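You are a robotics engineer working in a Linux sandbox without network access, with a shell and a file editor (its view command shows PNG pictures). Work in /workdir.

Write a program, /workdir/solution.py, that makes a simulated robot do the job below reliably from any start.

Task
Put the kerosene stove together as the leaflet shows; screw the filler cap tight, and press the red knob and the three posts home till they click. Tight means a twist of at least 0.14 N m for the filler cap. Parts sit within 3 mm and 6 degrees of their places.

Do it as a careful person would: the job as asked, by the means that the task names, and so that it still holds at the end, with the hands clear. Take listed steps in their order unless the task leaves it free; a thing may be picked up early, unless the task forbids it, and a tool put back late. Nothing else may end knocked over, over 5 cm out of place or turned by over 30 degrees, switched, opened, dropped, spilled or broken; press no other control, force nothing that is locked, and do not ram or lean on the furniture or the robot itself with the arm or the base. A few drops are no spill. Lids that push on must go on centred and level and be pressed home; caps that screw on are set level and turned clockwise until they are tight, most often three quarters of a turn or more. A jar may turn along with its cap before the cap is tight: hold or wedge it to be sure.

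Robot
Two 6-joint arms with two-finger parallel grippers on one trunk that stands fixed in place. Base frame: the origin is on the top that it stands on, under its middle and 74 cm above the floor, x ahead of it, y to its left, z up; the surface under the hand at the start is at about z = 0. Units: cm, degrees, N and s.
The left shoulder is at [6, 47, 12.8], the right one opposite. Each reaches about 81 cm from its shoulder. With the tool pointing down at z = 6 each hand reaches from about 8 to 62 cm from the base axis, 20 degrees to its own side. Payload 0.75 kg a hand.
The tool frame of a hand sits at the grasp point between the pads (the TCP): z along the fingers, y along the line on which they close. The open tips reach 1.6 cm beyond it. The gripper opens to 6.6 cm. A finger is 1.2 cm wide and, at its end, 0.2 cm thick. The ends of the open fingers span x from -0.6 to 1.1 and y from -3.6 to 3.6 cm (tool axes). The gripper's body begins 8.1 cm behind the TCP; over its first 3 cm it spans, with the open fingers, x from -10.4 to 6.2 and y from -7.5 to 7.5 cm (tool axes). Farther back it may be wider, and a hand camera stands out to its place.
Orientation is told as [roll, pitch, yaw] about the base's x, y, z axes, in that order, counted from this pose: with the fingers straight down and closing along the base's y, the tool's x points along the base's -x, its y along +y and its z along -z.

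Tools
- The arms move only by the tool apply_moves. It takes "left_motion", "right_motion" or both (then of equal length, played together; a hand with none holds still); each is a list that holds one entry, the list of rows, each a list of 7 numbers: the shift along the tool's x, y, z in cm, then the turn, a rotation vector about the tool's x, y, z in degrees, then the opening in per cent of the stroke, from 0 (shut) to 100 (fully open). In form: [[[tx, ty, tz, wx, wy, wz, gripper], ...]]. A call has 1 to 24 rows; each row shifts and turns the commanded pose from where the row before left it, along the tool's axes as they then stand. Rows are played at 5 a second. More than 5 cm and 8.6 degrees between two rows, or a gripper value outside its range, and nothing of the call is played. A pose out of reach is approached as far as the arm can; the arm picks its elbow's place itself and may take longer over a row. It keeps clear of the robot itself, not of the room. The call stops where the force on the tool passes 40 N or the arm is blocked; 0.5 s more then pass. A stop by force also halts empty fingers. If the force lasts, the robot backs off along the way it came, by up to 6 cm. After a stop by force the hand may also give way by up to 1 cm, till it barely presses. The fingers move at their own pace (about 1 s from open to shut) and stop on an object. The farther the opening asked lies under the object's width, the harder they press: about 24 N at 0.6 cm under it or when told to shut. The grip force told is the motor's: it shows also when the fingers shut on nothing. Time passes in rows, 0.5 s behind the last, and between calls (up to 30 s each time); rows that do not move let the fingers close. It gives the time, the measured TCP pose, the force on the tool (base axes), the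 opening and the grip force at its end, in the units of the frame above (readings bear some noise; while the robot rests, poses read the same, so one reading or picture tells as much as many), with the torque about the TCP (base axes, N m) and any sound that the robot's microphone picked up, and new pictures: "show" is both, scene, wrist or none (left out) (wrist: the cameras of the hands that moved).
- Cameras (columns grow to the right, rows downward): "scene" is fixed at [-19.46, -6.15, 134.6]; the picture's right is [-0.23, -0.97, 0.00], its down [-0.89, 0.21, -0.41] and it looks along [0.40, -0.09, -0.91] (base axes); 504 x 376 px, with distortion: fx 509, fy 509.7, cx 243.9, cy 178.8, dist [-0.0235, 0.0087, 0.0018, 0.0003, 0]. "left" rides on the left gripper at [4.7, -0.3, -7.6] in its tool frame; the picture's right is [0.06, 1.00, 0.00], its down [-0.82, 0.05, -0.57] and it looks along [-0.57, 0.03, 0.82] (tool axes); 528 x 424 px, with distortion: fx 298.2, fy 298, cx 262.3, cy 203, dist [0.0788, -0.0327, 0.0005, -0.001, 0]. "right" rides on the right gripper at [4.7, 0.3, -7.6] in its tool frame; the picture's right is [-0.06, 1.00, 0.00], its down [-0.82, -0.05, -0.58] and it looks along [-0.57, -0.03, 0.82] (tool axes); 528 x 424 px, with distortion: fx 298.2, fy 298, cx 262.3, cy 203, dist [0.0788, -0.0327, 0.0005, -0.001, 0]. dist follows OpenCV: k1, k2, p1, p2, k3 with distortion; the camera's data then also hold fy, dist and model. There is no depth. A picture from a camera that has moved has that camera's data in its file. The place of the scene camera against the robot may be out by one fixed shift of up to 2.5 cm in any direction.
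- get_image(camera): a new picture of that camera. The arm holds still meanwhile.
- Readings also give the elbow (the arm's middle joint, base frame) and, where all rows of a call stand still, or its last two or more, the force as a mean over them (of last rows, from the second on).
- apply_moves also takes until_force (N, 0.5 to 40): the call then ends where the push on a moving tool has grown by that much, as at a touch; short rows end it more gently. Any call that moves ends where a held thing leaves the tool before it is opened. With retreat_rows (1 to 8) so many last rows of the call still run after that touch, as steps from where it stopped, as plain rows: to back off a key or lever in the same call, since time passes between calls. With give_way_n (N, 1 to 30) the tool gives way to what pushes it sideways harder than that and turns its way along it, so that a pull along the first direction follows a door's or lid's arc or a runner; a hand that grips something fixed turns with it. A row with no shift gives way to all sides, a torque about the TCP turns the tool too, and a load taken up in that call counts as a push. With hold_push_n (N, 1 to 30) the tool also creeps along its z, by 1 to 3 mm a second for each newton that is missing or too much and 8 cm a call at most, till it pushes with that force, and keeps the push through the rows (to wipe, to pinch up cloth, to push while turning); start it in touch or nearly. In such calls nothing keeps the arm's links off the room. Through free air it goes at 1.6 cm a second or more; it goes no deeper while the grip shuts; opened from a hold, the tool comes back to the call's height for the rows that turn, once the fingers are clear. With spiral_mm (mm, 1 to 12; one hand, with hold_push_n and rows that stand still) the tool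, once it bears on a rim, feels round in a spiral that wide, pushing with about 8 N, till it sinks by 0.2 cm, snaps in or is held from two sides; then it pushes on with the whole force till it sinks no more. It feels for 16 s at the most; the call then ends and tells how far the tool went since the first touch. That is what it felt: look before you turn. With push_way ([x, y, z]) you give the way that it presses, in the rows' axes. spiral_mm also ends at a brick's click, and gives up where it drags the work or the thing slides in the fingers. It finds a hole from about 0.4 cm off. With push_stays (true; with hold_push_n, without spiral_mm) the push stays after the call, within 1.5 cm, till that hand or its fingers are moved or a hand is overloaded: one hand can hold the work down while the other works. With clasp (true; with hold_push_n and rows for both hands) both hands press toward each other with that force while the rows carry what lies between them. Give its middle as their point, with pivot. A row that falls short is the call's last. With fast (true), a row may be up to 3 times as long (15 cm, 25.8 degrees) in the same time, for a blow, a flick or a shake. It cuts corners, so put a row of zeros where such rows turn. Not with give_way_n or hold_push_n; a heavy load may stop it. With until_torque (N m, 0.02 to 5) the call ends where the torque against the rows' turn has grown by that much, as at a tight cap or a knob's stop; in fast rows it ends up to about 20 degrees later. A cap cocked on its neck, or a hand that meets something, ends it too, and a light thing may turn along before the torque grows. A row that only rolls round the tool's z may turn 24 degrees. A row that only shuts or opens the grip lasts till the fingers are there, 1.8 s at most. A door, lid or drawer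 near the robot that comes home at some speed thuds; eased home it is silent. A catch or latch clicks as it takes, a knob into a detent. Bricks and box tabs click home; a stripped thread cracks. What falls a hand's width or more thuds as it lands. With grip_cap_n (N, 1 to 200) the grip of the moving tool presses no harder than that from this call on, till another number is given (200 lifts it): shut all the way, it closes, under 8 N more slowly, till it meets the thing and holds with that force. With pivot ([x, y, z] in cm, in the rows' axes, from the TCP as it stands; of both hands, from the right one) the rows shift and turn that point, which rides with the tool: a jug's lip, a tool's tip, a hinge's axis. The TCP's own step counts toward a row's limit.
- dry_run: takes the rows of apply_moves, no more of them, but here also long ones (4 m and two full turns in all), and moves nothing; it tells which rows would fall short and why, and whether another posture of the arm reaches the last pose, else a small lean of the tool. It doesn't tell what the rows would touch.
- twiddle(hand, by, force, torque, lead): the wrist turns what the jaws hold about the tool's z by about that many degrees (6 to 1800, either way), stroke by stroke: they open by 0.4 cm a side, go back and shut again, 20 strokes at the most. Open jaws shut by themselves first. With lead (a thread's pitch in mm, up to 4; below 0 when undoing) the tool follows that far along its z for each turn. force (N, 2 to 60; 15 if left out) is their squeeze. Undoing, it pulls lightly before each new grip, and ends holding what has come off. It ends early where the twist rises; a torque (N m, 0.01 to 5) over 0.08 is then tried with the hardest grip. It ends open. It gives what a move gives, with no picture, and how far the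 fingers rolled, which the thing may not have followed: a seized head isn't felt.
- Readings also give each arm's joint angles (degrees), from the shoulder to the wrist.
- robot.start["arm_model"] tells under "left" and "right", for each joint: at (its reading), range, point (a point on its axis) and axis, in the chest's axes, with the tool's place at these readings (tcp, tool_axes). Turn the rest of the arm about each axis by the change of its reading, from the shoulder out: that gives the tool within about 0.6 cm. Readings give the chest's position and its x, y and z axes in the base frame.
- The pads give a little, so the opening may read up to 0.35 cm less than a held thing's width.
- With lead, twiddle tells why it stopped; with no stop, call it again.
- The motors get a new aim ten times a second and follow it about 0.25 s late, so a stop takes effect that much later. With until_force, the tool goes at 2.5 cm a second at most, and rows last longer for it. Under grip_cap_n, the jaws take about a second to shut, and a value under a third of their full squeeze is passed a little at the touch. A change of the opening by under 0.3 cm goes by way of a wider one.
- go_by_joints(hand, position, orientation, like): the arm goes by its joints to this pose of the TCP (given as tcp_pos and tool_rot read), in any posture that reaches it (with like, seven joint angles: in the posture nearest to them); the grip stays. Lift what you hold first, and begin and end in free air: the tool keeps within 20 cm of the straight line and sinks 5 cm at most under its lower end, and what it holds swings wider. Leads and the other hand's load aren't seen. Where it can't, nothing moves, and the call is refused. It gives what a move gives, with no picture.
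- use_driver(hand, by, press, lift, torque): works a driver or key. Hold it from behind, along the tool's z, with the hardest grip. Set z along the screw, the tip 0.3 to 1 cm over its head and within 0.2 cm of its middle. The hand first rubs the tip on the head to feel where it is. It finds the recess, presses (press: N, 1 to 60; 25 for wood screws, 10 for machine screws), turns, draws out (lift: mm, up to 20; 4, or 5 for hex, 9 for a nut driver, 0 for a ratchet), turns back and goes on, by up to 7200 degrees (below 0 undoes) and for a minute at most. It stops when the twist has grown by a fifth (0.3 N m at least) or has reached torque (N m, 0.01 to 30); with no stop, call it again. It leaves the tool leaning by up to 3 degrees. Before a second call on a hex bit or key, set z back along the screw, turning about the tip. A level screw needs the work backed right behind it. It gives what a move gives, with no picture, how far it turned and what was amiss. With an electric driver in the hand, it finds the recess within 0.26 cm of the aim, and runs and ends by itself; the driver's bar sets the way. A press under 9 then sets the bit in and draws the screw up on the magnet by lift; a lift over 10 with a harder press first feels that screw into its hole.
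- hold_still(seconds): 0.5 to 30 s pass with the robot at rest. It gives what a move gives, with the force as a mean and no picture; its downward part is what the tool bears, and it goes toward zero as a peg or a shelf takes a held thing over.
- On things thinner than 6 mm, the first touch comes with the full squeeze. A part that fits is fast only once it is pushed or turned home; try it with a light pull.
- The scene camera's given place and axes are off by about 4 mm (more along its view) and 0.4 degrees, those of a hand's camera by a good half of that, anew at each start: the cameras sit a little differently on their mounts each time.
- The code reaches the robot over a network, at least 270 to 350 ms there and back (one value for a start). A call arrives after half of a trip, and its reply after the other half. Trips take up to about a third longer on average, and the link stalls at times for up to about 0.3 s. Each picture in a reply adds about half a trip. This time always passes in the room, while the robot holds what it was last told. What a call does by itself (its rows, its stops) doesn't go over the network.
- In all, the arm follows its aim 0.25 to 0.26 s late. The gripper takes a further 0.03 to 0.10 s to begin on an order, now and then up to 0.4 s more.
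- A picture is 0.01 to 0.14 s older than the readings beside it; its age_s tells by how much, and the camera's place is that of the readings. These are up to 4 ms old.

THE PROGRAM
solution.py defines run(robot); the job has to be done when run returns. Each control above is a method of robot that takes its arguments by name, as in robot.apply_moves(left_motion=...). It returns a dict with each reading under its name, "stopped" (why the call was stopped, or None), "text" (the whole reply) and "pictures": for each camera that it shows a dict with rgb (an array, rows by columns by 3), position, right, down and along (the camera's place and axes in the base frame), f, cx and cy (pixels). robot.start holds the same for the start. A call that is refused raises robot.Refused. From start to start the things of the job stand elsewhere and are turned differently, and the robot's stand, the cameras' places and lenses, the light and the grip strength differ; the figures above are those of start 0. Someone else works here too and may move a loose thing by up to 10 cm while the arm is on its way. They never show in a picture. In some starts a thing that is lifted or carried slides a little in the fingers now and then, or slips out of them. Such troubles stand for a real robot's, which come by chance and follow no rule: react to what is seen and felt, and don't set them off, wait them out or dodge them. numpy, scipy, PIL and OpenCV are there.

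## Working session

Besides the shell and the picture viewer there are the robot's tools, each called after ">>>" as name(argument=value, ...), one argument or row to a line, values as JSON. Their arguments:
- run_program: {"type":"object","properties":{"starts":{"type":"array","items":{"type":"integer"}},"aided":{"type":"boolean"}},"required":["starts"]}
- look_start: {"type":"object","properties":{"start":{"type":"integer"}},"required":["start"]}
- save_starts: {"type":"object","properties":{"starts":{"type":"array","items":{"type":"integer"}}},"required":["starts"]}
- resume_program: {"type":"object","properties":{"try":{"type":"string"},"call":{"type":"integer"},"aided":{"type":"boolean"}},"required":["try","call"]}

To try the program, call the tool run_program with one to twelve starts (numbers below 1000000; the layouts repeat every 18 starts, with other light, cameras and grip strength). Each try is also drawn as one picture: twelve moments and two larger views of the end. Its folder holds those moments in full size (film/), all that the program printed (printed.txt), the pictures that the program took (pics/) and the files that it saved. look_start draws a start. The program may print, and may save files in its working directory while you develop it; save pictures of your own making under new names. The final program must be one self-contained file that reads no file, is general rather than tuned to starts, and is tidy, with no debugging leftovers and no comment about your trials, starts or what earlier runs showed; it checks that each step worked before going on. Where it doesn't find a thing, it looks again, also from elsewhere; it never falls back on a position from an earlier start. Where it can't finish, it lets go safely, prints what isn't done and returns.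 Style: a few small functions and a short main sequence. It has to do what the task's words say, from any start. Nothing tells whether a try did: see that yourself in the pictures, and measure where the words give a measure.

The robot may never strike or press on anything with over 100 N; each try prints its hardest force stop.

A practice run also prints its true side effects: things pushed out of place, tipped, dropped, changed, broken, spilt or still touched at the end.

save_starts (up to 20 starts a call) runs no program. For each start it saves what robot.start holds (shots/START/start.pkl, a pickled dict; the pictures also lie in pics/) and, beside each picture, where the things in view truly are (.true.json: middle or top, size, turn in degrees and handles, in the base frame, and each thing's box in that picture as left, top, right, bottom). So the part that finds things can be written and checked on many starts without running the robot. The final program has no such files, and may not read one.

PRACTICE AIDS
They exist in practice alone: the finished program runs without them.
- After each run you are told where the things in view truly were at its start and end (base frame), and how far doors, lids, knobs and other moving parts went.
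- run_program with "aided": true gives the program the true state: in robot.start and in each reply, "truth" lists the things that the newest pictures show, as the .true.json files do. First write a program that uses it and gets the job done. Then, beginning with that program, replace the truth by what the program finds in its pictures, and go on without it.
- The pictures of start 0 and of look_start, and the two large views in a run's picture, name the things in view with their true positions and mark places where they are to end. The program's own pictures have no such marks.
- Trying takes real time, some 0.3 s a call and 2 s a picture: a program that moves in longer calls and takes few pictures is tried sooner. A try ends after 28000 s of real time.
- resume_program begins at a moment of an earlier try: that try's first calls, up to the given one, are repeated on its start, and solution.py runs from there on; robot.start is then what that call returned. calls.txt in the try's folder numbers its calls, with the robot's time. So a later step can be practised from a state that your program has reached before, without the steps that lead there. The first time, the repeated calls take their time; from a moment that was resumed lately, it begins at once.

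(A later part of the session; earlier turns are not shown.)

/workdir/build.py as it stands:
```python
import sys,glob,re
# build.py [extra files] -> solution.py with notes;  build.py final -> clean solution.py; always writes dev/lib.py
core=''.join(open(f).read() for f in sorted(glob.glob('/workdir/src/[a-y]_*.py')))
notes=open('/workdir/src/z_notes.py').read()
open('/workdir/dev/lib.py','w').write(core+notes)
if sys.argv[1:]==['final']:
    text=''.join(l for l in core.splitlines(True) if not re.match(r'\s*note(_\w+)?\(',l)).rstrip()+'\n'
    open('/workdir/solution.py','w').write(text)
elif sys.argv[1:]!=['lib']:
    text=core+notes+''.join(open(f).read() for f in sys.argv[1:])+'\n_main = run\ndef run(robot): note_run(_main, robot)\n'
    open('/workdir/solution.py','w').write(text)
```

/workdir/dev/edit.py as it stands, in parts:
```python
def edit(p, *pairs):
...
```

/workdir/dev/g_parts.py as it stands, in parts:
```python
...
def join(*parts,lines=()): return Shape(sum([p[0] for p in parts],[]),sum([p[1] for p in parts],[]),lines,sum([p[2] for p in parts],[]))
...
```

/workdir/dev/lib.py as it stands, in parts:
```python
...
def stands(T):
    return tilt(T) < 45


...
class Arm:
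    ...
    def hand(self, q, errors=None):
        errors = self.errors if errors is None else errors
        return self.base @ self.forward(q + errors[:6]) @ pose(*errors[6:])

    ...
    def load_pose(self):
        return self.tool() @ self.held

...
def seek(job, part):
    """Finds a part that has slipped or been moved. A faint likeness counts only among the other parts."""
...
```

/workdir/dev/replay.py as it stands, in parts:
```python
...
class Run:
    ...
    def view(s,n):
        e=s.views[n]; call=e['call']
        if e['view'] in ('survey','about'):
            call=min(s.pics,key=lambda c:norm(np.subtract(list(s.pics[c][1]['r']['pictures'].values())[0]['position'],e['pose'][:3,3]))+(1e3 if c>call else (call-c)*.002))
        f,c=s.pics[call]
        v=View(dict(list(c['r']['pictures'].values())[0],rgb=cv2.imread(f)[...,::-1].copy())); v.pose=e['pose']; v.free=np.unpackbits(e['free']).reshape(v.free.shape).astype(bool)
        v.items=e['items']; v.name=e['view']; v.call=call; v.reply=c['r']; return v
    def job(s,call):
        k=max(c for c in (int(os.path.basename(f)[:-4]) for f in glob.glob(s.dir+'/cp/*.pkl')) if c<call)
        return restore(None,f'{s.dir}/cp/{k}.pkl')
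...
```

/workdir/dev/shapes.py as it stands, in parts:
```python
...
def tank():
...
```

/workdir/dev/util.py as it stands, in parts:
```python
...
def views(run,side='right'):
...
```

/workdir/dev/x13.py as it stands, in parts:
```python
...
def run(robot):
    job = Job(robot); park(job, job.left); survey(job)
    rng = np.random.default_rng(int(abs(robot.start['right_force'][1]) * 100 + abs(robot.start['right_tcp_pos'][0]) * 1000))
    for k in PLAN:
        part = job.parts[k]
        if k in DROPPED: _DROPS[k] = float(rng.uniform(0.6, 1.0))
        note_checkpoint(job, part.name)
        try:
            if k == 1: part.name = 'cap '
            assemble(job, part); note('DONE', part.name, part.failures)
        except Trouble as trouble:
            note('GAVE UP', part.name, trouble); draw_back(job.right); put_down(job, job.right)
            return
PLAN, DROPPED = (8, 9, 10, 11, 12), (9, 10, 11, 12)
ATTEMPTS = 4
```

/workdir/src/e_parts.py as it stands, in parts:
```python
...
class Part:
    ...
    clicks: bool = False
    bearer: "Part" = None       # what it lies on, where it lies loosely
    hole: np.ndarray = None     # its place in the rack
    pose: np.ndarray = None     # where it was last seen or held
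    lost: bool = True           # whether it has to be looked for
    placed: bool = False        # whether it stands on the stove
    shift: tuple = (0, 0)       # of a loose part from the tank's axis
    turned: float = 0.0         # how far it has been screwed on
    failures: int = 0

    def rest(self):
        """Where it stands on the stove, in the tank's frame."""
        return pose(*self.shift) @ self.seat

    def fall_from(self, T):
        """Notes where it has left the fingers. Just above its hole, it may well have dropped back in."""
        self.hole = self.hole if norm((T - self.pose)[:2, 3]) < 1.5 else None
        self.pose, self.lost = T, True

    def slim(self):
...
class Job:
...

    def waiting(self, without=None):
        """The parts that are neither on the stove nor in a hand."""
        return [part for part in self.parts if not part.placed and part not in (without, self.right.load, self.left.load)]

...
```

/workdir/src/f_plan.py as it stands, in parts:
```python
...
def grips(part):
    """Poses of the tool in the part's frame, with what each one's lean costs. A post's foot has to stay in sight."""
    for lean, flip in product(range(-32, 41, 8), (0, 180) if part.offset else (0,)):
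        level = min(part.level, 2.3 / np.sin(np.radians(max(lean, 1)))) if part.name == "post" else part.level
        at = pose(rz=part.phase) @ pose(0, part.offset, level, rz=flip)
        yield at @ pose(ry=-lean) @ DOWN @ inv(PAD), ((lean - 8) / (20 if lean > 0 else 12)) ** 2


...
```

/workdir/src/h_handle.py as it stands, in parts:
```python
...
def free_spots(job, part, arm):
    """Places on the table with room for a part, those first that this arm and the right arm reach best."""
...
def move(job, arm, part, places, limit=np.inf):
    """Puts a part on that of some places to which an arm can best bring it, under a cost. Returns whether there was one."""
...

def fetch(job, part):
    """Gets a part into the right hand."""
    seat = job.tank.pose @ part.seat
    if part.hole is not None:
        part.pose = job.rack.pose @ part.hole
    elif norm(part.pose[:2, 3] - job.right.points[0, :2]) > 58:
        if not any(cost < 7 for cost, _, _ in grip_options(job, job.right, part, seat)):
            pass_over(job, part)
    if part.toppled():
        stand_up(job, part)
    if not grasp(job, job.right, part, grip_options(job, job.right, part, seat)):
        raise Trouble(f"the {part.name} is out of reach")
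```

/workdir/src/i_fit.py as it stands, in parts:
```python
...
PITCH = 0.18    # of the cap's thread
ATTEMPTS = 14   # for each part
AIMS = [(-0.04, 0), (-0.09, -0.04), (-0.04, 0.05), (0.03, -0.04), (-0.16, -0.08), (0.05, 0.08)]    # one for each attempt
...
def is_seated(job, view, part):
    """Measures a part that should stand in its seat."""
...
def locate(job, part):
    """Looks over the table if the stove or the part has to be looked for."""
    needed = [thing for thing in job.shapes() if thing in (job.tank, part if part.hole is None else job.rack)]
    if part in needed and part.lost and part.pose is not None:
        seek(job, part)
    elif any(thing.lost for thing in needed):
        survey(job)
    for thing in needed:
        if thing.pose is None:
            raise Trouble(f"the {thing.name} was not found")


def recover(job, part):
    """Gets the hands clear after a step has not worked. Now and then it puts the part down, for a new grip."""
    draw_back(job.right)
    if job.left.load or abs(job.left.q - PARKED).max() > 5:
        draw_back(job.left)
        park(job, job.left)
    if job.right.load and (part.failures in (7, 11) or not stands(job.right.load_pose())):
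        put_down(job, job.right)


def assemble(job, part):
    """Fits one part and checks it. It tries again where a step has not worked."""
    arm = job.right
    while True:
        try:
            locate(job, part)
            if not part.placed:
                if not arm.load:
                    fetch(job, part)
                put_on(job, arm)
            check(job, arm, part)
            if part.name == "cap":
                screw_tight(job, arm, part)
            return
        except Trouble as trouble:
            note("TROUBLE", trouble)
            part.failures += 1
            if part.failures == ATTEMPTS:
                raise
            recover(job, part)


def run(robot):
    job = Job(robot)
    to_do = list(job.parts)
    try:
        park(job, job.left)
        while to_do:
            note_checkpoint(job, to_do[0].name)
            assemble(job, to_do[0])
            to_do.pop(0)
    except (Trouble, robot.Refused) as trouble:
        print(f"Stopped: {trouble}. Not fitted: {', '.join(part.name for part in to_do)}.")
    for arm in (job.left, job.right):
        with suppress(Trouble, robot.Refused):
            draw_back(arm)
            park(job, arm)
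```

```bash
cd /workdir && cat dev/edit.py; cat > dev/e1.py <<'EOF'
from edit import edit
edit('f_plan.py',
 ('    for lean, flip in product(range(-32, 41, 8), (0, 180) if part.offset else (0,)):',
  '    leans = range(-32, 41, 8) if stands(part.pose) else range(-60, 61, 12)\n    for lean, flip in product(leans, (0, 180) if part.offset else (0,)):'))
edit('e_parts.py',
 ('    failures: int = 0\n', '    fell: bool = False          # whether it may have knocked others\n    failures: int = 0\n'),
 ('        self.pose, self.lost = T, True\n', '        self.pose, self.lost, self.fell = T, True, True\n'),
 ('    def waiting(self, without=None):', '''    def stack(self):
        """The parts that lie loosely on the stove, from the bottom up."""
        return [part for part in self.parts if part.placed and part.seat[2, 3] > 8]

    def waiting(self, without=None):'''))
edit('h_handle.py',
 ('def fetch(job, part):\n    """Gets a part into the right hand."""\n    seat = job.tank.pose @ part.seat\n',
  '''def uncover(job, part):
    """Takes off what lies over a loose part that has to be fitted anew."""
    for other in job.stack()[::-1] if part.bearer else ():
        if job.parts.index(other) > job.parts.index(part):
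            other.placed = False
            move(job, job.right, other, free_spots(job, other, job.right)[:12:3])


def fetch(job, part):
    """Gets a part into the right hand."""
    uncover(job, part)
    seat = job.tank.pose @ part.seat
'''))
edit('i_fit.py',
 ('ATTEMPTS = 14 ', 'ATTEMPTS = 20 '),
 ('    if job.right.load and (part.failures in (7, 11) or not stands(job.right.load_pose())):',
  '    if job.right.load is not part or part.failures % len(AIMS) == 0 or not stands(job.right.load_pose()):'),
 ('            if part.failures == ATTEMPTS:', '            if part.failures >= ATTEMPTS:'),
 ('            to_do.pop(0)\n', '''            part = to_do.pop(0)
            if part.fell:
                part.fell, to_do = False, job.stack() + to_do
'''),
 ('        seek(job, part)\n', '        seek(job, part)\n        part.failures += 5 * part.lost\n'))
EOF
cd dev && python3 e1.py && cd .. && python3 build.py lib && cat > dev/t42.py <<'EOF'
from replay import *
for d in sorted(glob.glob('/workdir/runs/036_start*')):
    r=Run(os.path.basename(d))
    checks=[n for n,e in r.views.items() if e['view'].startswith('check')]
    cps=[(int(l.split()[3]),' '.join(l.split()[4:])) for l in open(d+'/log.txt') if 'CHECKPOINT' in l]
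    posts=[c for c,n in cps if n=='post']
    if not posts: continue
    n=max(n for n in checks if r.views[n]['call']<=posts[0]); v=r.view(n); job=r.job(posts[0]+1)
    out=[]
    for part in job.stack():
        got=[]; lib.note=lambda *a: got.append(a) if a[0]=='check' else None
        ok=is_seated(job,v,part); a=got[-1]
        out.append(f"{part.name[:5]} {'ok' if ok else 'NO'} {a[1]:.2f} {a[2]} xy{norm(a[3][:2]):.2f} z{a[3][2]:.2f} t{norm(a[3][3:5]):.1f}")
    print(d[-3:],' | '.join(out),flush=True)
EOF
cd dev && python3 t42.py
```

```text
def edit(p, *pairs):
    p='/workdir/src/'+p; s=open(p).read()
    for a,b in pairs:
        if isinstance(a,tuple):
            i=s.index(a[0]); j=s.index(a[1],i) if a[1] else len(s); s=s[:i]+b+s[j:]
        else:
            assert s.count(a)==1,(p,a,s.count(a)); s=s.replace(a,b)
    open(p,'w').write(s)
117 plate ok 0.51 164 xy0.09 z0.06 t0.8 | shiel ok 0.48 259 xy0.12 z-0.01 t0.6 | wide  ok 0.71 279 xy0.03 z0.11 t0.3 | narro ok 0.46 40 xy0.04 z-0.10 t0.9 | sprea ok 0.65 179 xy0.02 z0.03 t0.2
118 plate ok 0.67 156 xy0.10 z0.02 t0.3 | shiel ok 0.50 246 xy0.05 z0.09 t0.9 | wide  ok 0.60 282 xy0.05 z0.06 t0.1 | narro ok 0.41 25 xy0.05 z0.00 t0.7 | sprea ok 0.59 178 xy0.06 z-0.13 t0.5
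119 plate ok 0.49 158 xy0.14 z0.07 t1.1 | shiel ok 0.52 243 xy0.06 z0.02 t1.2 | wide  ok 0.75 277 xy0.05 z0.08 t0.1 | narro ok 0.58 35 xy0.01 z-0.02 t0.2 | sprea ok 0.65 178 xy0.06 z-0.06 t0.6
120 plate ok 0.60 160 xy0.09 z0.03 t0.5 | shiel ok 0.48 256 xy0.06 z0.12 t0.9 | wide  ok 0.67 277 xy0.06 z0.09 t0.3 | narro ok 0.40 44 xy0.01 z-0.01 t0.3 | sprea ok 0.62 179 xy0.04 z-0.01 t0.4
121 plate ok 0.63 159 xy0.07 z0.02 t0.3 | shiel ok 0.58 278 xy0.09 z0.14 t1.0 | wide  ok 0.66 280 xy0.11 z0.06 t0.5 | narro ok 0.45 29 xy0.08 z-0.00 t0.9 | sprea ok 0.65 180 xy0.09 z-0.06 t0.3
123 plate ok 0.63 162 xy0.04 z0.01 t0.6 | shiel ok 0.51 249 xy0.05 z-0.01 t1.0 | wide  ok 0.69 279 xy0.07 z0.09 t0.1 | narro ok 0.56 47 xy0.05 z-0.09 t0.9 | sprea ok 0.63 173 xy0.05 z0.01 t0.2
124 plate ok 0.56 162 xy0.04 z0.04 t0.7 | shiel ok 0.49 247 xy0.03 z-0.01 t1.3 | wide  ok 0.74 279 xy0.09 z0.11 t0.3 | narro ok 0.57 49 xy0.04 z-0.10 t0.7 | sprea ok 0.73 175 xy0.03 z0.02 t0.1
125 plate ok 0.64 157 xy0.06 z0.03 t0.4 | shiel ok 0.48 282 xy0.06 z0.14 t1.2 | wide  ok 0.68 279 xy0.12 z0.12 t0.1 | narro ok 0.45 43 xy0.03 z-0.09 t0.8 | sprea ok 0.59 173 xy0.01 z0.05 t0.7
127 plate ok 0.59 155 xy0.11 z0.09 t0.7 | shiel ok 0.52 235 xy0.00 z0.01 t1.4 | wide  ok 0.73 273 xy0.07 z0.09 t0.1 | narro ok 0.50 46 xy0.02 z-0.12 t0.9 | sprea ok 0.67 177 xy0.05 z-0.03 t0.1
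```

```bash
cd /workdir && sed -i 's/^PLAN, DROPPED = .*/PLAN, DROPPED = (0, 1, 2, 4, 13, 14, 15, 16), (0, 1, 2, 4, 13, 15, 16)/; s/^ATTEMPTS = 4/ATTEMPTS = 9/; s/rng.uniform(0.6, 1.0)/rng.uniform(0.2, 1.0)/' dev/x13.py && sed -i "s/            return$/            if k > 12: return/" dev/x13.py && tail -18 dev/x13.py && python3 build.py dev/x13.py
```

```text
    T = [t for t in arm.reply.get('truth') or [] if part.name.strip() in t['name']]
    note('truth', [(t['name'], *t['centre'], t['tilt'], t['yaw']) for t in T])

def run(robot):
    job = Job(robot); park(job, job.left); survey(job)
    rng = np.random.default_rng(int(abs(robot.start['right_force'][1]) * 100 + abs(robot.start['right_tcp_pos'][0]) * 1000))
    for k in PLAN:
        part = job.parts[k]
        if k in DROPPED: _DROPS[k] = float(rng.uniform(0.2, 1.0))
        note_checkpoint(job, part.name)
        try:
            if k == 1: part.name = 'cap '
            assemble(job, part); note('DONE', part.name, part.failures)
        except Trouble as trouble:
            note('GAVE UP', part.name, trouble); draw_back(job.right); put_down(job, job.right)
            if k > 12: return
PLAN, DROPPED = (0, 1, 2, 4, 13, 14, 15, 16), (0, 1, 2, 4, 13, 15, 16)
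ATTEMPTS = 9
```

>>> run_program(
  starts=[11,12,13,14,15,16],
  aided=true,
)

```text
start 11: the program ran to its end; ended at 1378 s after 616 calls; force stops 0; side effects: none; picture: runs/039_start11/film.png
truly, at the start (base frame, cm): stove tank middle [32.8, -18.6, 4.3], turned -88.0 degrees; wick tube middle [24.2, 10.2, 3.1], turned 92.0 degrees; wick tube middle [24.3, 5.2, 3.1], turned 92.0 degrees; wick tube middle [24.5, 0.2, 3.1], turned 92.0 degrees; wick tube middle [24.6, -4.8, 3.1], turned 92.0 degrees; wick tube middle [28.8, 5.3, 3.1], turned 92.0 degrees; wick tube middle [29.0, 0.3, 3.1], turned 92.0 degrees; burner plate middle [45.2, 0.9, 1.0], turned -94.0 degrees; narrow sleeve middle [42.5, 16.2, 3.6], turned 90.0 degrees; wide sleeve middle [47.1, -58.4, 3.6], turned 106.0 degrees; heat shield middle [23.4, -56.5, 3.0], turned 94.0 degrees; flame spreader middle [48.8, -16.1, 1.2], turned 80.0 degrees; pot ring middle [39.5, -40.0, 1.2], turned -90.0 degrees; steel post middle [33.7, 8.9, 7.2], turned 92.0 degrees; steel post middle [33.9, 2.9, 7.2], turned 92.0 degrees; steel post middle [34.1, -3.1, 7.2], turned 92.0 degrees
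truly, at the end (base frame, cm): stove tank middle [32.8, -18.6, 4.3], turned -88.0 degrees; wick tube middle [24.2, 10.0, 3.1], turned 91.0 degrees; wick tube middle [24.3, 5.0, 3.1], turned 91.0 degrees; wick tube middle [24.4, 0.0, 3.1], turned 91.0 degrees; wick tube middle [29.7, -16.9, 7.6], turned -79.0 degrees; wick tube middle [28.8, 5.1, 3.1], turned 91.0 degrees; wick tube middle [3.7, -9.4, 0.6], turned -16.0 degrees; burner plate middle [45.2, 0.9, 1.0], turned -94.0 degrees; narrow sleeve middle [42.5, 16.2, 3.6], turned 90.0 degrees; wide sleeve middle [47.1, -58.4, 3.6], turned 106.0 degrees; heat shield middle [23.4, -56.5, 3.0], turned 94.0 degrees; flame spreader middle [48.8, -16.1, 1.2], turned 80.0 degrees; pot ring middle [39.5, -40.0, 1.2], turned -90.0 degrees; steel post middle [21.7, -14.2, 0.6], turned -51.0 degrees; steel post middle [37.0, -25.5, 11.7], turned 76.0 degrees; steel post middle [36.6, -11.4, 11.7], turned -2.0 degrees

start 12: the program ran to its end; ended at 2074 s after 1300 calls; force stops 0; side effects: none; picture: runs/039_start12/film.png
truly, at the start (base frame, cm): stove tank middle [33.0, -28.0, 4.3], turned -90.0 degrees; burner plate middle [43.3, -10.0, 1.0], turned -94.0 degrees; narrow sleeve middle [37.9, 3.1, 3.6], turned 126.0 degrees; wide sleeve middle [41.7, -68.2, 3.6], turned 106.0 degrees; heat shield middle [20.3, -63.4, 3.0], turned 87.0 degrees; flame spreader middle [50.0, -33.9, 1.2], turned 91.0 degrees; pot ring middle [43.0, -50.3, 1.2], turned -88.0 degrees; steel post middle [25.5, 0.2, 7.2], turned 73.0 degrees; steel post middle [23.8, -5.6, 7.2], turned 73.0 degrees; steel post middle [22.0, -11.3, 7.2], turned 73.0 degrees; filler cap middle [22.1, -45.6, 0.9], turned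 111.0 degrees; wick knob middle [20.3, -52.0, 1.0], turned 84.0 degrees; cinnamon cup middle [40.7, 37.5, 2.0], turned 90.0 degrees; round spice box middle [33.5, 54.0, 1.8], turned -90.0 degrees; coriander cup middle [32.3, 37.2, 2.0], turned 90.0 degrees; chilli cup middle [24.0, 38.0, 2.0], turned 90.0 degrees
truly, at the end (base frame, cm): stove tank middle [33.0, -28.0, 4.3], turned -90.0 degrees; wick tube middle [36.0, -26.2, 7.6], turned 92.0 degrees; wick tube middle [19.7, -1.8, 3.1], turned 73.0 degrees; wick tube middle [23.7, -8.5, 2.8], turned 149.0 degrees; burner plate middle [43.3, -10.0, 1.0], turned -94.0 degrees; narrow sleeve middle [37.9, 3.1, 3.6], turned 126.0 degrees; wide sleeve middle [40.1, -71.4, 3.6], turned 117.0 degrees; heat shield middle [20.3, -63.4, 3.0], turned 87.0 degrees; flame spreader middle [50.0, -33.9, 1.2], turned 91.0 degrees; pot ring middle [33.0, -28.1, 18.4], turned -90.0 degrees; steel post middle [24.9, -28.0, 11.7], turned 33.0 degrees; steel post middle [37.1, -35.0, 11.7], turned 30.0 degrees; steel post middle [37.1, -21.0, 11.7], turned -81.0 degrees; wick knob middle [8.5, -41.0, 1.0], turned 24.0 degrees; cinnamon cup middle [40.7, 37.5, 2.0], turned 90.0 degrees; round spice box middle [33.5, 54.0, 1.8], turned -90.0 degrees

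start 13: the program ran to its end; ended at 1214 s after 512 calls; force stops 0; side effects: none; picture: runs/039_start13/film.png
truly, at the start (base frame, cm): stove tank middle [32.5, -18.5, 4.3], turned -89.0 degrees; wick tube middle [16.0, 13.9, 3.1], turned 76.0 degrees; wick tube middle [14.8, 9.0, 3.1], turned 76.0 degrees; wick tube middle [13.6, 4.2, 3.1], turned 76.0 degrees; wick tube middle [12.4, -0.7, 3.1], turned 76.0 degrees; wick tube middle [19.2, 7.9, 3.1], turned 76.0 degrees; wick tube middle [18.0, 3.1, 3.1], turned 76.0 degrees; burner plate middle [44.7, -0.5, 1.0], turned -90.0 degrees; narrow sleeve middle [48.8, 11.2, 3.6], turned 127.0 degrees; wide sleeve middle [46.1, -57.4, 3.6], turned 88.0 degrees; heat shield middle [24.3, -55.2, 3.0], turned 105.0 degrees; flame spreader middle [47.5, -22.9, 1.2], turned 92.0 degrees; pot ring middle [42.0, -41.0, 1.2], turned -90.0 degrees; steel post middle [24.9, 10.2, 7.2], turned 76.0 degrees; steel post middle [23.4, 4.3, 7.2], turned 76.0 degrees; steel post middle [22.0, -1.5, 7.2], turned 76.0 degrees
truly, at the end (base frame, cm): stove tank middle [32.5, -18.5, 4.3], turned -89.0 degrees; wick tube middle [16.0, 13.9, 3.1], turned 76.0 degrees; wick tube middle [14.8, 9.0, 3.1], turned 76.0 degrees; wick tube middle [13.6, 4.1, 3.1], turned 76.0 degrees; wick tube middle [35.4, -16.8, 7.6], turned 23.0 degrees; wick tube middle [19.2, 7.9, 3.1], turned 76.0 degrees; wick tube middle [27.4, -1.5, 0.6], turned -106.0 degrees; burner plate middle [44.7, -0.5, 1.0], turned -90.0 degrees; narrow sleeve middle [48.8, 11.2, 3.6], turned 127.0 degrees; wide sleeve middle [46.1, -57.4, 3.6], turned 88.0 degrees; heat shield middle [24.3, -55.2, 3.0], turned 105.0 degrees; flame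 spreader middle [47.5, -22.9, 1.2], turned 92.0 degrees; pot ring middle [42.0, -41.0, 1.2], turned -90.0 degrees; steel post middle [24.8, 10.1, 7.2], turned 76.0 degrees; steel post middle [23.4, 4.3, 7.2], turned 76.0 degrees; steel post middle [30.3, -7.9, 0.6], turned -62.0 degrees

start 14: the program ran to its end; ended at 1194 s after 493 calls; force stops 0; side effects: none; picture: runs/039_start14/film.png
truly, at the start (base frame, cm): stove tank middle [33.0, -18.0, 4.3], turned -90.0 degrees; wick tube middle [24.8, 12.5, 3.1], turned 89.0 degrees; wick tube middle [24.7, 7.5, 3.1], turned 89.0 degrees; wick tube middle [24.6, 2.5, 3.1], turned 89.0 degrees; wick tube middle [24.5, -2.5, 3.1], turned 89.0 degrees; wick tube middle [29.2, 7.4, 3.1], turned 89.0 degrees; wick tube middle [29.1, 2.4, 3.1], turned 89.0 degrees; burner plate middle [46.6, 0.7, 1.0], turned -98.0 degrees; narrow sleeve middle [41.8, 12.9, 3.6], turned 56.0 degrees; wide sleeve middle [47.1, -58.2, 3.6], turned 91.0 degrees; heat shield middle [21.8, -55.3, 3.0], turned 109.0 degrees; flame spreader middle [48.7, -22.4, 1.2], turned 93.0 degrees; pot ring middle [39.5, -40.0, 1.2], turned -90.0 degrees; steel post middle [34.3, 10.8, 7.2], turned 89.0 degrees; steel post middle [34.2, 4.8, 7.2], turned 89.0 degrees; steel post middle [34.1, -1.2, 7.2], turned 89.0 degrees
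truly, at the end (base frame, cm): stove tank middle [33.0, -18.0, 4.3], turned -90.0 degrees; wick tube middle [24.9, 12.5, 3.1], turned 90.0 degrees; wick tube middle [24.8, 7.5, 3.1], turned 89.0 degrees; wick tube middle [24.8, 2.5, 3.1], turned 89.0 degrees; wick tube middle [34.2, -13.1, 5.6], turned 28.0 degrees; wick tube middle [29.3, 7.4, 3.1], turned 89.0 degrees; wick tube middle [30.1, -16.3, 7.6], turned 20.0 degrees; burner plate middle [46.6, 0.7, 1.0], turned -98.0 degrees; narrow sleeve middle [41.8, 12.9, 3.6], turned 56.0 degrees; wide sleeve middle [47.1, -58.2, 3.6], turned 91.0 degrees; heat shield middle [21.8, -55.3, 3.0], turned 109.0 degrees; flame spreader middle [48.7, -22.4, 1.2], turned 93.0 degrees; pot ring middle [39.5, -40.0, 1.2], turned -90.0 degrees; steel post middle [34.4, 10.9, 7.2], turned 90.0 degrees; steel post middle [33.3, 5.8, 7.1], turned 77.0 degrees; steel post middle [36.9, -0.2, 0.6], turned 179.0 degrees

start 15: the program ran to its end; ended at 1321 s after 575 calls; force stops 0; side effects: none; picture: runs/039_start15/film.png
truly, at the start (base frame, cm): stove tank middle [33.0, -18.0, 4.3], turned -90.0 degrees; wick tube middle [23.1, 13.9, 3.1], turned 73.0 degrees; wick tube middle [21.6, 9.1, 3.1], turned 73.0 degrees; wick tube middle [20.1, 4.3, 3.1], turned 73.0 degrees; wick tube middle [18.6, -0.4, 3.1], turned 73.0 degrees; wick tube middle [25.9, 7.8, 3.1], turned 73.0 degrees; wick tube middle [24.4, 3.0, 3.1], turned 73.0 degrees; burner plate middle [43.8, 1.4, 1.0], turned -90.0 degrees; narrow sleeve middle [41.2, 12.5, 3.6], turned 93.0 degrees; wide sleeve middle [55.7, -49.4, 3.6], turned 72.0 degrees; heat shield middle [27.9, -57.9, 3.0], turned 94.0 degrees; flame spreader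 middle [50.5, -20.8, 1.2], turned 106.0 degrees; pot ring middle [37.8, -39.5, 1.2], turned -90.0 degrees; steel post middle [31.7, 9.6, 7.2], turned 73.0 degrees; steel post middle [29.9, 3.9, 7.2], turned 73.0 degrees; steel post middle [28.2, -1.8, 7.2], turned 73.0 degrees
truly, at the end (base frame, cm): stove tank middle [32.6, -19.1, 4.3], turned -87.0 degrees; wick tube middle [23.0, 13.8, 3.1], turned 73.0 degrees; wick tube middle [21.6, 9.0, 3.1], turned 73.0 degrees; wick tube middle [20.1, 4.2, 3.1], turned 73.0 degrees; wick tube middle [35.5, -17.3, 7.6], turned 52.0 degrees; wick tube middle [25.9, 7.7, 3.1], turned 73.0 degrees; wick tube middle [23.0, -6.7, 0.6], turned 156.0 degrees; burner plate middle [43.8, 1.4, 1.0], turned -90.0 degrees; narrow sleeve middle [41.2, 12.5, 3.6], turned 93.0 degrees; wide sleeve middle [55.7, -49.4, 3.6], turned 72.0 degrees; heat shield middle [27.9, -57.9, 3.0], turned 94.0 degrees; flame spreader middle [50.5, -20.8, 1.2], turned 106.0 degrees; pot ring middle [37.8, -39.5, 1.2], turned -90.0 degrees; steel post middle [31.7, 9.6, 7.2], turned 73.0 degrees; steel post middle [29.9, 3.8, 7.2], turned 73.0 degrees; steel post middle [34.9, -1.3, 0.6], turned -6.0 degrees

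start 16: the program ran to its end; ended at 1112 s after 451 calls; force stops 0; side effects: none; picture: runs/039_start16/film.png
truly, at the start (base frame, cm): stove tank middle [33.0, -18.0, 4.3], turned -90.0 degrees; wick tube middle [21.7, 14.6, 3.1], turned 56.0 degrees; wick tube middle [18.9, 10.5, 3.1], turned 56.0 degrees; wick tube middle [16.1, 6.4, 3.1], turned 56.0 degrees; wick tube middle [13.3, 2.2, 3.1], turned 56.0 degrees; wick tube middle [22.6, 8.0, 3.1], turned 56.0 degrees; wick tube middle [19.8, 3.8, 3.1], turned 56.0 degrees; burner plate middle [47.6, 0.6, 1.0], turned -94.0 degrees; narrow sleeve middle [37.0, 16.3, 3.6], turned 77.0 degrees; wide sleeve middle [53.6, -57.0, 3.6], turned 82.0 degrees; heat shield middle [21.1, -57.9, 3.0], turned 88.0 degrees; flame spreader middle [49.3, -14.2, 1.2], turned 103.0 degrees; pot ring middle [39.5, -40.0, 1.2], turned -90.0 degrees; steel post middle [28.7, 8.1, 7.2], turned 56.0 degrees; steel post middle [25.3, 3.1, 7.2], turned 56.0 degrees; steel post middle [22.0, -1.9, 7.2], turned 56.0 degrees
truly, at the end (base frame, cm): stove tank middle [33.0, -18.0, 4.3], turned -90.0 degrees; wick tube middle [21.7, 14.6, 3.1], turned 56.0 degrees; wick tube middle [18.9, 10.5, 3.1], turned 56.0 degrees; wick tube middle [16.1, 6.4, 3.1], turned 56.0 degrees; wick tube middle [23.5, -6.7, 0.6], turned -18.0 degrees; wick tube middle [22.6, 8.0, 3.1], turned 56.0 degrees; wick tube middle [19.8, 3.8, 3.1], turned 56.0 degrees; burner plate middle [47.6, 0.6, 1.0], turned -94.0 degrees; narrow sleeve middle [37.0, 16.3, 3.6], turned 77.0 degrees; wide sleeve middle [53.6, -57.0, 3.6], turned 82.0 degrees; heat shield middle [21.1, -57.9, 3.0], turned 88.0 degrees; flame spreader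 middle [49.3, -14.2, 1.2], turned 103.0 degrees; pot ring middle [33.0, -18.0, 18.4], turned 30.0 degrees; steel post middle [24.9, -17.9, 11.7], turned 53.0 degrees; steel post middle [37.0, -25.0, 11.7], turned 15.0 degrees; steel post middle [37.1, -11.0, 11.7], turned -70.0 degrees
```

```bash
cd /workdir && for s in 11 13; do echo == $s; grep -E "DROP|examined|TROUBLE|DONE|GAVE|Error|truth" runs/039_start$s/log.txt | grep -v "on purpose" | sed -E 's/np.float64\(([0-9.]{4})[0-9]*\)/\1/; s/array//' | cut -c1-190 | awk '!/truth/ || last!=$3$4$5$6$7$8$9 {print} /truth/ {last=$3$4$5$6$7$8$9}' | head -70; done
```

```text
== 11
[72 155] TROUBLE the fingers missed the knob
[81 168] TROUBLE the knob is not where it was
[97 207] examined [ 23.67 -44.02   0.  ] (([ 23.56, -49.14,   1.04]), 1, 0.52, 139)
[97 207] truth []
[118 246] DROP knob 0.26 [ 26.32 -43.42   8.03] 0.47
[133 283] examined [ 26.32 -43.42   0.  ] (([ 25.85, -44.92,   0.94]), 1, 0.53, 189)
[151 331] TROUBLE the knob has caught on a rim
[166 354] DONE knob 4
[174 377] DROP cap  0.73 [ 25.52 -14.87   8.68] 0.41
[191 411] examined [ 25.52 -14.87   4.95] (([20.04, -8.32,  0.72]), 67, 0.47, 228)
[191 411] TROUBLE the cap  lies where the fingers cannot take it
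[194 428] TROUBLE the cap  lies where the fingers cannot take it
[197 436] TROUBLE the cap  lies where the fingers cannot take it
[199 442] TROUBLE the cap  lies where the fingers cannot take it
[201 449] TROUBLE the cap  lies where the fingers cannot take it
[203 455] TROUBLE the cap  lies where the fingers cannot take it
[205 461] TROUBLE the cap  lies where the fingers cannot take it
[207 468] TROUBLE the cap  lies where the fingers cannot take it
[207 468] GAVE UP cap  the cap  lies where the fingers cannot take it
[217 495] DROP tube 0.49 [ 31.77 -11.27   9.35] 0.65
[234 527] examined [ 31.77 -11.27   4.9 ] (([ 33.79, -18.2 ,   8.76]), 37, 0.27, 277)
[234 527] truth [('wick tube', 24.2, 10.1, 3.1, 0, 92.0), ('wick tube', 24.3, 5.1, 3.1, 0, 92.0), ('wick tube', 24.5, 0.1, 3.1, 0, 92.0), ('wick tube', 24.2, -10.5, 0.6, 90, 99.0), ('wick tu
[310 669] examined [ 27.5 -11.    0. ] (([ 25.51, -11.51,   0.69]), 88, 0.41, 288)
[323 701] examined [ 25.  -11.5   0. ] (([ 25.53, -11.45,   0.64]), 90, 0.42, 299)
[323 701] TROUBLE the tube lies where the fingers cannot take it
[326 713] TROUBLE the tube lies where the fingers cannot take it
[329 721] TROUBLE the tube lies where the fingers cannot take it
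[331 727] TROUBLE the tube lies where the fingers cannot take it
[333 733] TROUBLE the tube lies where the fingers cannot take it
[335 739] TROUBLE the tube lies where the fingers cannot take it
[337 746] TROUBLE the tube lies where the fingers cannot take it
[339 752] TROUBLE the tube lies where the fingers cannot take it
[339 752] GAVE UP tube the tube lies where the fingers cannot take it
[349 782] DROP tube 0.86 [ 30.9  -17.2   11.44] 0.3
[366 815] examined [ 30.9  -17.2    6.79] (([ 31.45, -19.54,   8.9 ]), 12, 0.27, 365)
[442 964] examined [ 26. -11.   0.] (([ 25.52, -11.48,   0.7 ]), 89, 0.44, 294)
[481 1047] TROUBLE the tube has caught on a rim
[498 1073] DONE tube 2
[506 1094] DROP post 0.39 [36.47 -8.19  7.21] 0.76
[523 1126] examined [36.47 -8.19  2.15] (([36.37, -7.19,  8.82]), 0, 0.45, 571)
[523 1126] truth [('steel post', 33.7, 8.9, 7.2, 0, 92.0), ('steel post', 33.9, 2.9, 7.2, 0, 92.0), ('steel post', 34.8, -5.9, 8.9, 0, 70.0)]
[544 1186] DONE post 1
[572 1242] DONE post 0
[581 1270] DROP post 0.85 [ 25.64 -19.94  11.34] 0.15
[598 1303] examined [ 25.64 -19.94   6.  ] (([ 22.79, -15.22,   0.63]), 90, 0.44, 358)
[598 1303] truth [('steel post', 21.7, -14.2, 0.6, 90, -51.0), ('steel post', 37.0, -25.5, 11.7, 0, 76.0), ('steel post', 36.6, -11.4, 11.7, 0, -2.0)]
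[598 1303] TROUBLE the post lies where the fingers cannot take it
[601 1328] TROUBLE the post lies where the fingers cannot take it
[604 1338] TROUBLE the post lies where the fingers cannot take it
[606 1344] TROUBLE the post lies where the fingers cannot take it
[608 1351] TROUBLE the post lies where the fingers cannot take it
[610 1358] TROUBLE the post lies where the fingers cannot take it
[612 1365] TROUBLE the post lies where the fingers cannot take it
[614 1372] TROUBLE the post lies where the fingers cannot take it
[614 1372] GAVE UP post the post lies where the fingers cannot take it
== 13
[70 153] DROP knob 0.4 [ 18.74 -25.81   4.19] 0.06
[84 182] examined [ 18.74 -25.81   0.  ] (([ 17.37, -26.19,   0.88]), 2, 0.66, 189)
[84 182] truth []
[108 233] DONE knob 1
[121 262] DROP cap  0.83 [ 27.15 -15.08   9.96] 0.4
[138 295] examined [ 27.15 -15.08   4.9 ] (([ 26.65, -17.25,   7.46]), 44, 0.40, 260)
[181 384] examined [ 26.79 -16.95   4.9 ] (([ 26.78, -17.01,   5.93]), 178, 0.57, 369)
[199 449] TROUBLE the cap  lies where the fingers cannot take it
[202 458] TROUBLE the cap  lies where the fingers cannot take it
[205 466] TROUBLE the cap  lies where the fingers cannot take it
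[208 474] TROUBLE the cap  lies where the fingers cannot take it
[210 481] TROUBLE the cap  lies where the fingers cannot take it
[212 487] TROUBLE the cap  lies where the fingers cannot take it
[214 494] TROUBLE the cap  lies where the fingers cannot take it
[216 500] TROUBLE the cap  lies where the fingers cannot take it
[216 500] GAVE UP cap  the cap  lies where the fingers cannot take it
[228 534] DROP tube 0.79 [ 32.04 -13.37   9.94] 0.33
[245 567] examined [ 32.04 -13.37   6.79] (([ 29.79, -11.48,   7.59]), 0, 0.56, 360)
[245 567] truth [('wick tube', 16.0, 13.9, 3.1, 0, 76.0), ('wick tube', 14.8, 9.0, 3.1, 0, 76.0), ('wick tube', 13.6, 4.2, 3.1, 0, 76.0), ('wick tube', 30.3, -12.0, 7.6, 0, 6.0), ('wick tube
[268 616] DONE tube 1
[276 639] DROP tube 0.54 [23.8  -3.14 12.96] 0.26
[292 668] examined [23.8  -3.14  0.  ] (([25.01, -4.27,  1.57]), 69, 0.34, 367)
[330 744] examined [15.18 14.95  0.  ] (([15.68, 15.82,  4.63]), 73, 0.31, 166)
[343 775] examined [26. -3.  0.] (([25.65, -4.  ,  0.98]), 107, 0.32, 278)
[359 820] examined [14.    8.    2.15] (([13.96, 10.97,  4.89]), 77, 0.37, 340)
[372 852] examined [18.5   9.5   2.15] (([17.59,  7.03,  4.72]), 17, 0.27, 359)
[386 890] examined [ 29. -27.   0.] (([ 27.42, -27.95,   7.11]), 36, 0.23, 354)
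[401 931] examined [18.5   7.    2.15] (([18.3 , 10.1 ,  4.75]), 76, 0.38, 308)
[424 991] TROUBLE the tube lies where the fingers cannot take it
[430 1004] TROUBLE the tube lies where the fingers cannot take it
[436 1016] TROUBLE the tube lies where the fingers cannot take it
[442 1028] TROUBLE the tube lies where the fingers cannot take it
[448 1041] TROUBLE the tube lies where the fingers cannot take it
[454 1053] TROUBLE the tube lies where the fingers cannot take it
[460 1066] TROUBLE the tube lies where the fingers cannot take it
[466 1079] TROUBLE the tube lies where the fingers cannot take it
[466 1079] GAVE UP tube the tube lies where the fingers cannot take it
[476 1107] DROP post 0.35 [27.15 -4.41  5.5 ] 0.52
[493 1141] examined [27.15 -4.41  0.  ] (([29.85, -7.44,  0.51]), 88, 0.46, 352)
[493 1141] truth [('steel post', 24.8, 10.1, 7.2, 0, 76.0), ('steel post', 23.4, 4.3, 7.2, 0, 76.0), ('steel post', 30.3, -7.9, 0.6, 90, -62.0)]
[493 1141] TROUBLE the post lies where the fingers cannot take it
[496 1164] TROUBLE the post lies where the fingers cannot take it
[499 1172] TROUBLE the post lies where the fingers cannot take it
[502 1181] TROUBLE the post lies where the fingers cannot take it
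[504 1188] TROUBLE the post lies where the fingers cannot take it
[506 1194] TROUBLE the post lies where the fingers cannot take it
[508 1201] TROUBLE the post lies where the fingers cannot take it
[510 1207] TROUBLE the post lies where the fingers cannot take it
[510 1207] GAVE UP post the post lies where the fingers cannot take it
```

```bash
cd /workdir && sed -n '/^\[493 /,/^\[499 /p' runs/039_start13/log.txt | cut -c1-220 | head -30; for s in 12 14 15 16; do echo == $s; grep -E "DROP|examined|TROUBLE|DONE|GAVE|Error" runs/039_start$s/log.txt | grep -v "on purpose" | sed -E 's/np.float64\(([0-9.]{4})[0-9]*\)/\1/; s/array//' | cut -c1-130 | uniq -f2 -c | head -50; done
```

```text
[493 1141] view 105 survey
[493 1141] view 106 survey
[493 1141] view 107 survey
[493 1141] view 108 survey
[493 1141] examined [27.15 -4.41  0.  ] (array([29.85, -7.44,  0.51]), 88, np.float64(0.4694615468743488), 352)
[493 1141] truth [('steel post', 24.8, 10.1, 7.2, 0, 76.0), ('steel post', 23.4, 4.3, 7.2, 0, 76.0), ('steel post', 30.3, -7.9, 0.6, 90, -62.0)]
[493 1141] TROUBLE the post lies where the fingers cannot take it
[494 1160]    play 1 miss [ 0.05  0.15  0.03  0.12 -0.08 -0.05] cm [-0.05  0.03 -0.1 ] w 6.58 F [0.9, 2.5, -0.6]
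[495 1161]    play 4 miss [ 0.03 -0.22  0.2   0.26 -0.08 -0.23] cm [-0.12 -0.04  0.02] w 6.58 F [0.3, -0.3, -2.3]
[496 1164]    play 1 miss [ 0.    0.05 -0.07  0.13 -0.18 -0.08] cm [0.01 0.1  0.04] w 6.58 F [-0.9, -0.8, -0.3]
[496 1164] TROUBLE the post lies where the fingers cannot take it
[497 1168]    play 1 miss [-0.02  0.   -0.02  0.01  0.02 -0.03] cm [ 0.01 -0.    0.01] w 6.58 F [-0.1, -0.1, 1.1]
[498 1170]    play 4 miss [-0.09 -0.02 -0.08  0.34 -0.02 -0.58] cm [-0.02  0.05  0.06] w 6.58 F [-0.2, -0.6, -1.8]
[499 1172]    play 1 miss [-0.03 -0.03 -0.03  0.13 -0.05 -0.1 ] cm [-0.01  0.03  0.04] w 6.58 F [0.1, 0.5, 0.8]
== 12
      1 [75 168] DROP knob 0.55 [ 25.21 -41.46   9.88] 35.09
      1 [90 201] examined [ 25.21 -41.46   0.  ] (([ 22.06, -45.8 ,   2.32]), 22, 0.29, 151)
      2 [161 341] TROUBLE the fingers missed the knob
      1 [178 382] TROUBLE the knob is not where it was
      1 [192 410] examined [ 22.93 -46.16   1.8 ] (([ 17.41, -47.73,   0.82]), 85, 0.34, 123)
      1 [238 499] examined [ 21.85 -47.33   1.8 ] (([ 21.08, -45.3 ,   3.34]), 45, 0.29, 125)
      5 [343 499] TROUBLE the knob lies where the fingers cannot take it
      1 [773 732] GAVE UP knob the knob lies where the fingers cannot take it
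      1 [785 815] DROP cap  0.7 [ 30.29 -32.32  11.87] 0.19
      1 [804 859] examined [ 30.29 -32.32   4.9 ] (([ 29.34, -33.2 ,   6.49]), 88, 0.59, 313)
      8 [804 859] TROUBLE the cap  lies where the fingers cannot take it
      1 [820 911] GAVE UP cap  the cap  lies where the fingers cannot take it
      1 [831 942] DROP tube 0.35 [ 20.34 -12.82  14.73] 0.54
      1 [848 974] examined [ 20.34 -12.82   2.14] (([ 20.1 , -12.5 ,   4.73]), 1, 0.60, 369)
      1 [876 1033] DONE tube 1
      1 [885 1059] DROP tube 0.44 [ 24.76 -12.8   15.65] 0.22
      1 [902 1092] examined [ 24.76 -12.8    2.14] (([ 31.34, -15.82,   0.25]), 90, 0.22, 276)
      1 [977 1236] examined [24.5  -9.    2.15] (([23.39, -9.22, 12.71]), 126, 0.22, 254)
      1 [990 1269] examined [17.5   2.5   2.15] (([16.71, -0.05,  5.36]), 75, 0.25, 363)
      1 [1003 1303] examined [20.5  -3.5   2.15] (([20.31, -2.91,  5.5 ]), 51, 0.33, 321)
      1 [1016 1334] examined [26.   -7.    2.15] (([24.33, -9.02,  2.87]), 89, 0.49, 216)
      8 [1016 1334] TROUBLE the tube lies where the fingers cannot take it
      1 [1030 1380] GAVE UP tube the tube lies where the fingers cannot take it
      1 [1040 1410] DROP post 0.7 [ 34.15 -18.66   7.98] 0.48
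      1 [1057 1444] examined [ 34.15 -18.66   0.  ] (([ 32.6 , -17.36,   6.63]), 0, 0.54, 515)
      1 [1078 1502] DONE post 1
      1 [1102 1551] DONE post 0
      1 [1110 1574] DROP post 0.33 [ 28.55 -12.07   5.77] 0.46
      1 [1127 1609] examined [ 28.55 -12.07   0.  ] (([28.5 , -9.13,  6.66]), 0, 0.54, 541)
      1 [1131 1634] TROUBLE the post is not where it was
      1 [1147 1667] examined [28.52 -9.15  0.  ] (([28.52, -9.09,  6.63]), 0, 0.53, 570)
      1 [1172 1726] DONE post 2
      1 [1180 1748] DROP ring 0.43 [ 42.82 -45.04  20.88] 0.6
      1 [1198 1790] examined [ 42.82 -45.04   0.  ] (([ 50.05, -38.13,   6.2 ]), 45, 0.38, 1449)
      1 [1276 1992] examined [ 41.08 -55.94   0.  ] (([ 41.05, -55.88,   0.42]), 1, 0.57, 1853)
      1 [1300 2074] DONE ring 1
== 14
      1 [70 157] DROP knob 0.77 [ 28.35 -28.02   8.84] 0.47
      1 [84 186] examined [ 28.35 -28.02   0.  ] (([ 28.25, -29.46,   1.06]), 2, 0.66, 188)
      1 [109 241] DONE knob 1
      1 [119 271] DROP cap  0.65 [ 27.63 -19.24  10.94] 0.48
      1 [136 304] examined [ 27.63 -19.24   4.9 ] (([ 24.53, -21.27,   5.95]), 179, 0.60, 375)
      1 [200 468] DONE cap  1
      1 [208 492] DROP tube 0.96 [ 35.32 -15.83  10.17] 0.3
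      1 [225 524] examined [ 35.32 -15.83   6.6 ] (([ 33.53, -12.66,   5.61]), 89, 0.54, 264)
      8 [225 524] TROUBLE the tube lies where the fingers cannot take it
      1 [240 578] GAVE UP tube the tube lies where the fingers cannot take it
      1 [250 606] DROP tube 0.42 [29.6  -5.79  5.94] 0.5
      1 [267 641] examined [29.6  -5.79  0.  ] (([29.65, -2.68,  4.86]), 18, 0.43, 369)
      1 [292 696] DONE tube 1
      1 [301 722] DROP post 0.87 [36.13 -9.8   9.68] 0.67
      1 [317 754] examined [36.13 -9.8   6.19] (([35.12, -2.12,  3.63]), 89, 0.33, 393)
      1 [392 916] examined [36. -1.  0.] (([36.48, -0.53,  2.06]), 89, 0.32, 327)
      1 [406 954] examined [36. -4.  0.] (([37.57, -2.63,  1.77]), 81, 0.32, 331)
      1 [419 990] examined [24.    9.    2.15] (([22.25,  8.64,  1.64]), 92, 0.35, 53)
      1 [433 1026] examined [36.   1.5  0. ] (([35.68, -0.99,  2.68]), 90, 0.37, 395)
      1 [447 1063] examined [33. -5.  0.] (([35.23, -1.8 ,  3.9 ]), 95, 0.29, 397)
      2 [451 1084] TROUBLE the post is not where it was
      2 [468 1129] TROUBLE the fingers missed the post
      4 [481 1158] TROUBLE the post lies where the fingers cannot take it
      1 [490 1184] GAVE UP post the post lies where the fingers cannot take it
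== 15
      1 [71 158] DROP knob 0.77 [ 27.25 -26.01  10.16] 0.38
      1 [89 199] examined [ 27.25 -26.01   4.95] (([ 28.99, -25.84,   6.17]), 25, 0.31, 250)
      3 [161 344] TROUBLE the fingers missed the knob
      1 [187 402] TROUBLE the knob is not where it was
      1 [204 444] examined [ 29.42 -25.78   5.38] (([ 28.8 , -26.09,   5.93]), 30, 0.33, 229)
      1 [282 598] examined [ 29.37 -25.84   5.38] (([ 29.14, -26.35,   6.06]), 21, 0.29, 245)
      2 [289 625] TROUBLE the fingers missed the knob
      1 [306 664] TROUBLE the knob is not where it was
      1 [323 705] examined [ 29.2  -26.26   4.9 ] (([ 29.01, -26.5 ,   5.96]), 31, 0.34, 228)
      1 [371 808] examined [ 29.45 -26.39   4.9 ] (([ 29.3 , -26.75,   6.1 ]), 21, 0.30, 246)
      1 [378 832] examined [24.5 16.   0. ] (([25.16, 14.35,  6.94]), 90, 0.25, 138)
      1 [385 853] TROUBLE the knob has left the fingers
      1 [385 853] GAVE UP knob the knob has left the fingers
      1 [398 883] DROP cap  0.34 [ 20.47 -17.36   4.4 ] 0.55
      1 [415 919] examined [ 20.47 -17.36   0.  ] (([ 18.57, -18.3 ,   0.84]), 2, 0.63, 264)
      1 [436 964] DONE cap  1
      1 [444 984] DROP tube 0.3 [26.67 -6.07  5.58] 0.56
      1 [461 1016] examined [26.67 -6.07  0.  ] (([23.46, -3.5 ,  4.74]), 2, 0.51, 369)
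      1 [488 1070] DONE tube 1
      1 [497 1096] DROP tube 0.57 [29.04 -5.28 12.72] 0.28
      1 [514 1131] examined [29.04 -5.28  2.15] (([23.52, -6.94,  0.37]), 77, 0.42, 293)
      8 [514 1131] TROUBLE the tube lies where the fingers cannot take it
      1 [531 1187] GAVE UP tube the tube lies where the fingers cannot take it
      1 [541 1215] DROP post 0.74 [ 35.41 -10.03   9.69] 0.39
      1 [557 1246] examined [ 35.41 -10.03   4.95] (([35.47, -1.43,  0.63]), 90, 0.65, 416)
      8 [557 1246] TROUBLE the post lies where the fingers cannot take it
      1 [573 1314] GAVE UP post the post lies where the fingers cannot take it
== 16
      1 [70 158] DROP knob 0.97 [ 29.22 -24.81  10.08] 0.23
      1 [87 192] examined [ 29.22 -24.81   6.36] (([ 29.49, -27.22,   5.95]), 1, 0.58, 252)
      1 [111 248] DONE knob 1
      1 [120 275] DROP cap  0.88 [ 27.51 -13.3    9.97] 0.63
      1 [137 308] examined [ 27.51 -13.3    4.9 ] (([ 26.64, -14.95,   5.84]), 4, 0.66, 262)
      1 [162 363] DONE cap  1
      1 [170 386] DROP tube 0.63 [27.08 -6.05 11.49] 0.65
      1 [188 424] examined [27.08 -6.05  0.  ] (([ 28.94, -13.13,   8.02]), 35, 0.20, 274)
      1 [226 499] examined [21.68 15.13  0.  ] (([21.08, 15.39,  5.88]), 107, 0.28, 122)
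      1 [239 531] examined [23.5 -6.5  0. ] (([23.38, -6.75,  0.61]), 90, 0.49, 352)
      8 [239 531] TROUBLE the tube lies where the fingers cannot take it
      1 [256 587] GAVE UP tube the tube lies where the fingers cannot take it
      9 [258 593] TROUBLE the tube is out of reach
      1 [274 667] GAVE UP tube the tube is out of reach
      1 [285 700] DROP post 0.44 [29.49 -6.    6.26] 0.38
      1 [302 735] examined [29.49 -6.    0.  ] (([27.92, -5.06,  6.67]), 0, 0.45, 556)
      1 [323 793] DONE post 1
      1 [346 843] DONE post 0
      1 [354 866] DROP post 0.38 [28.5  -2.76  5.59] 0.53
      1 [371 900] examined [28.5  -2.76  0.  ] (([28.53, -0.85,  6.67]), 0, 0.43, 574)
      1 [398 966] DONE post 1
      1 [406 987] DROP ring 0.26 [ 40.46 -36.08  14.6 ] 0.25
      1 [425 1030] examined [ 40.46 -36.08   0.  ] (([ 39.76, -37.1 ,   0.12]), 0, 0.53, 1923)
      1 [451 1112] DONE ring 1
```

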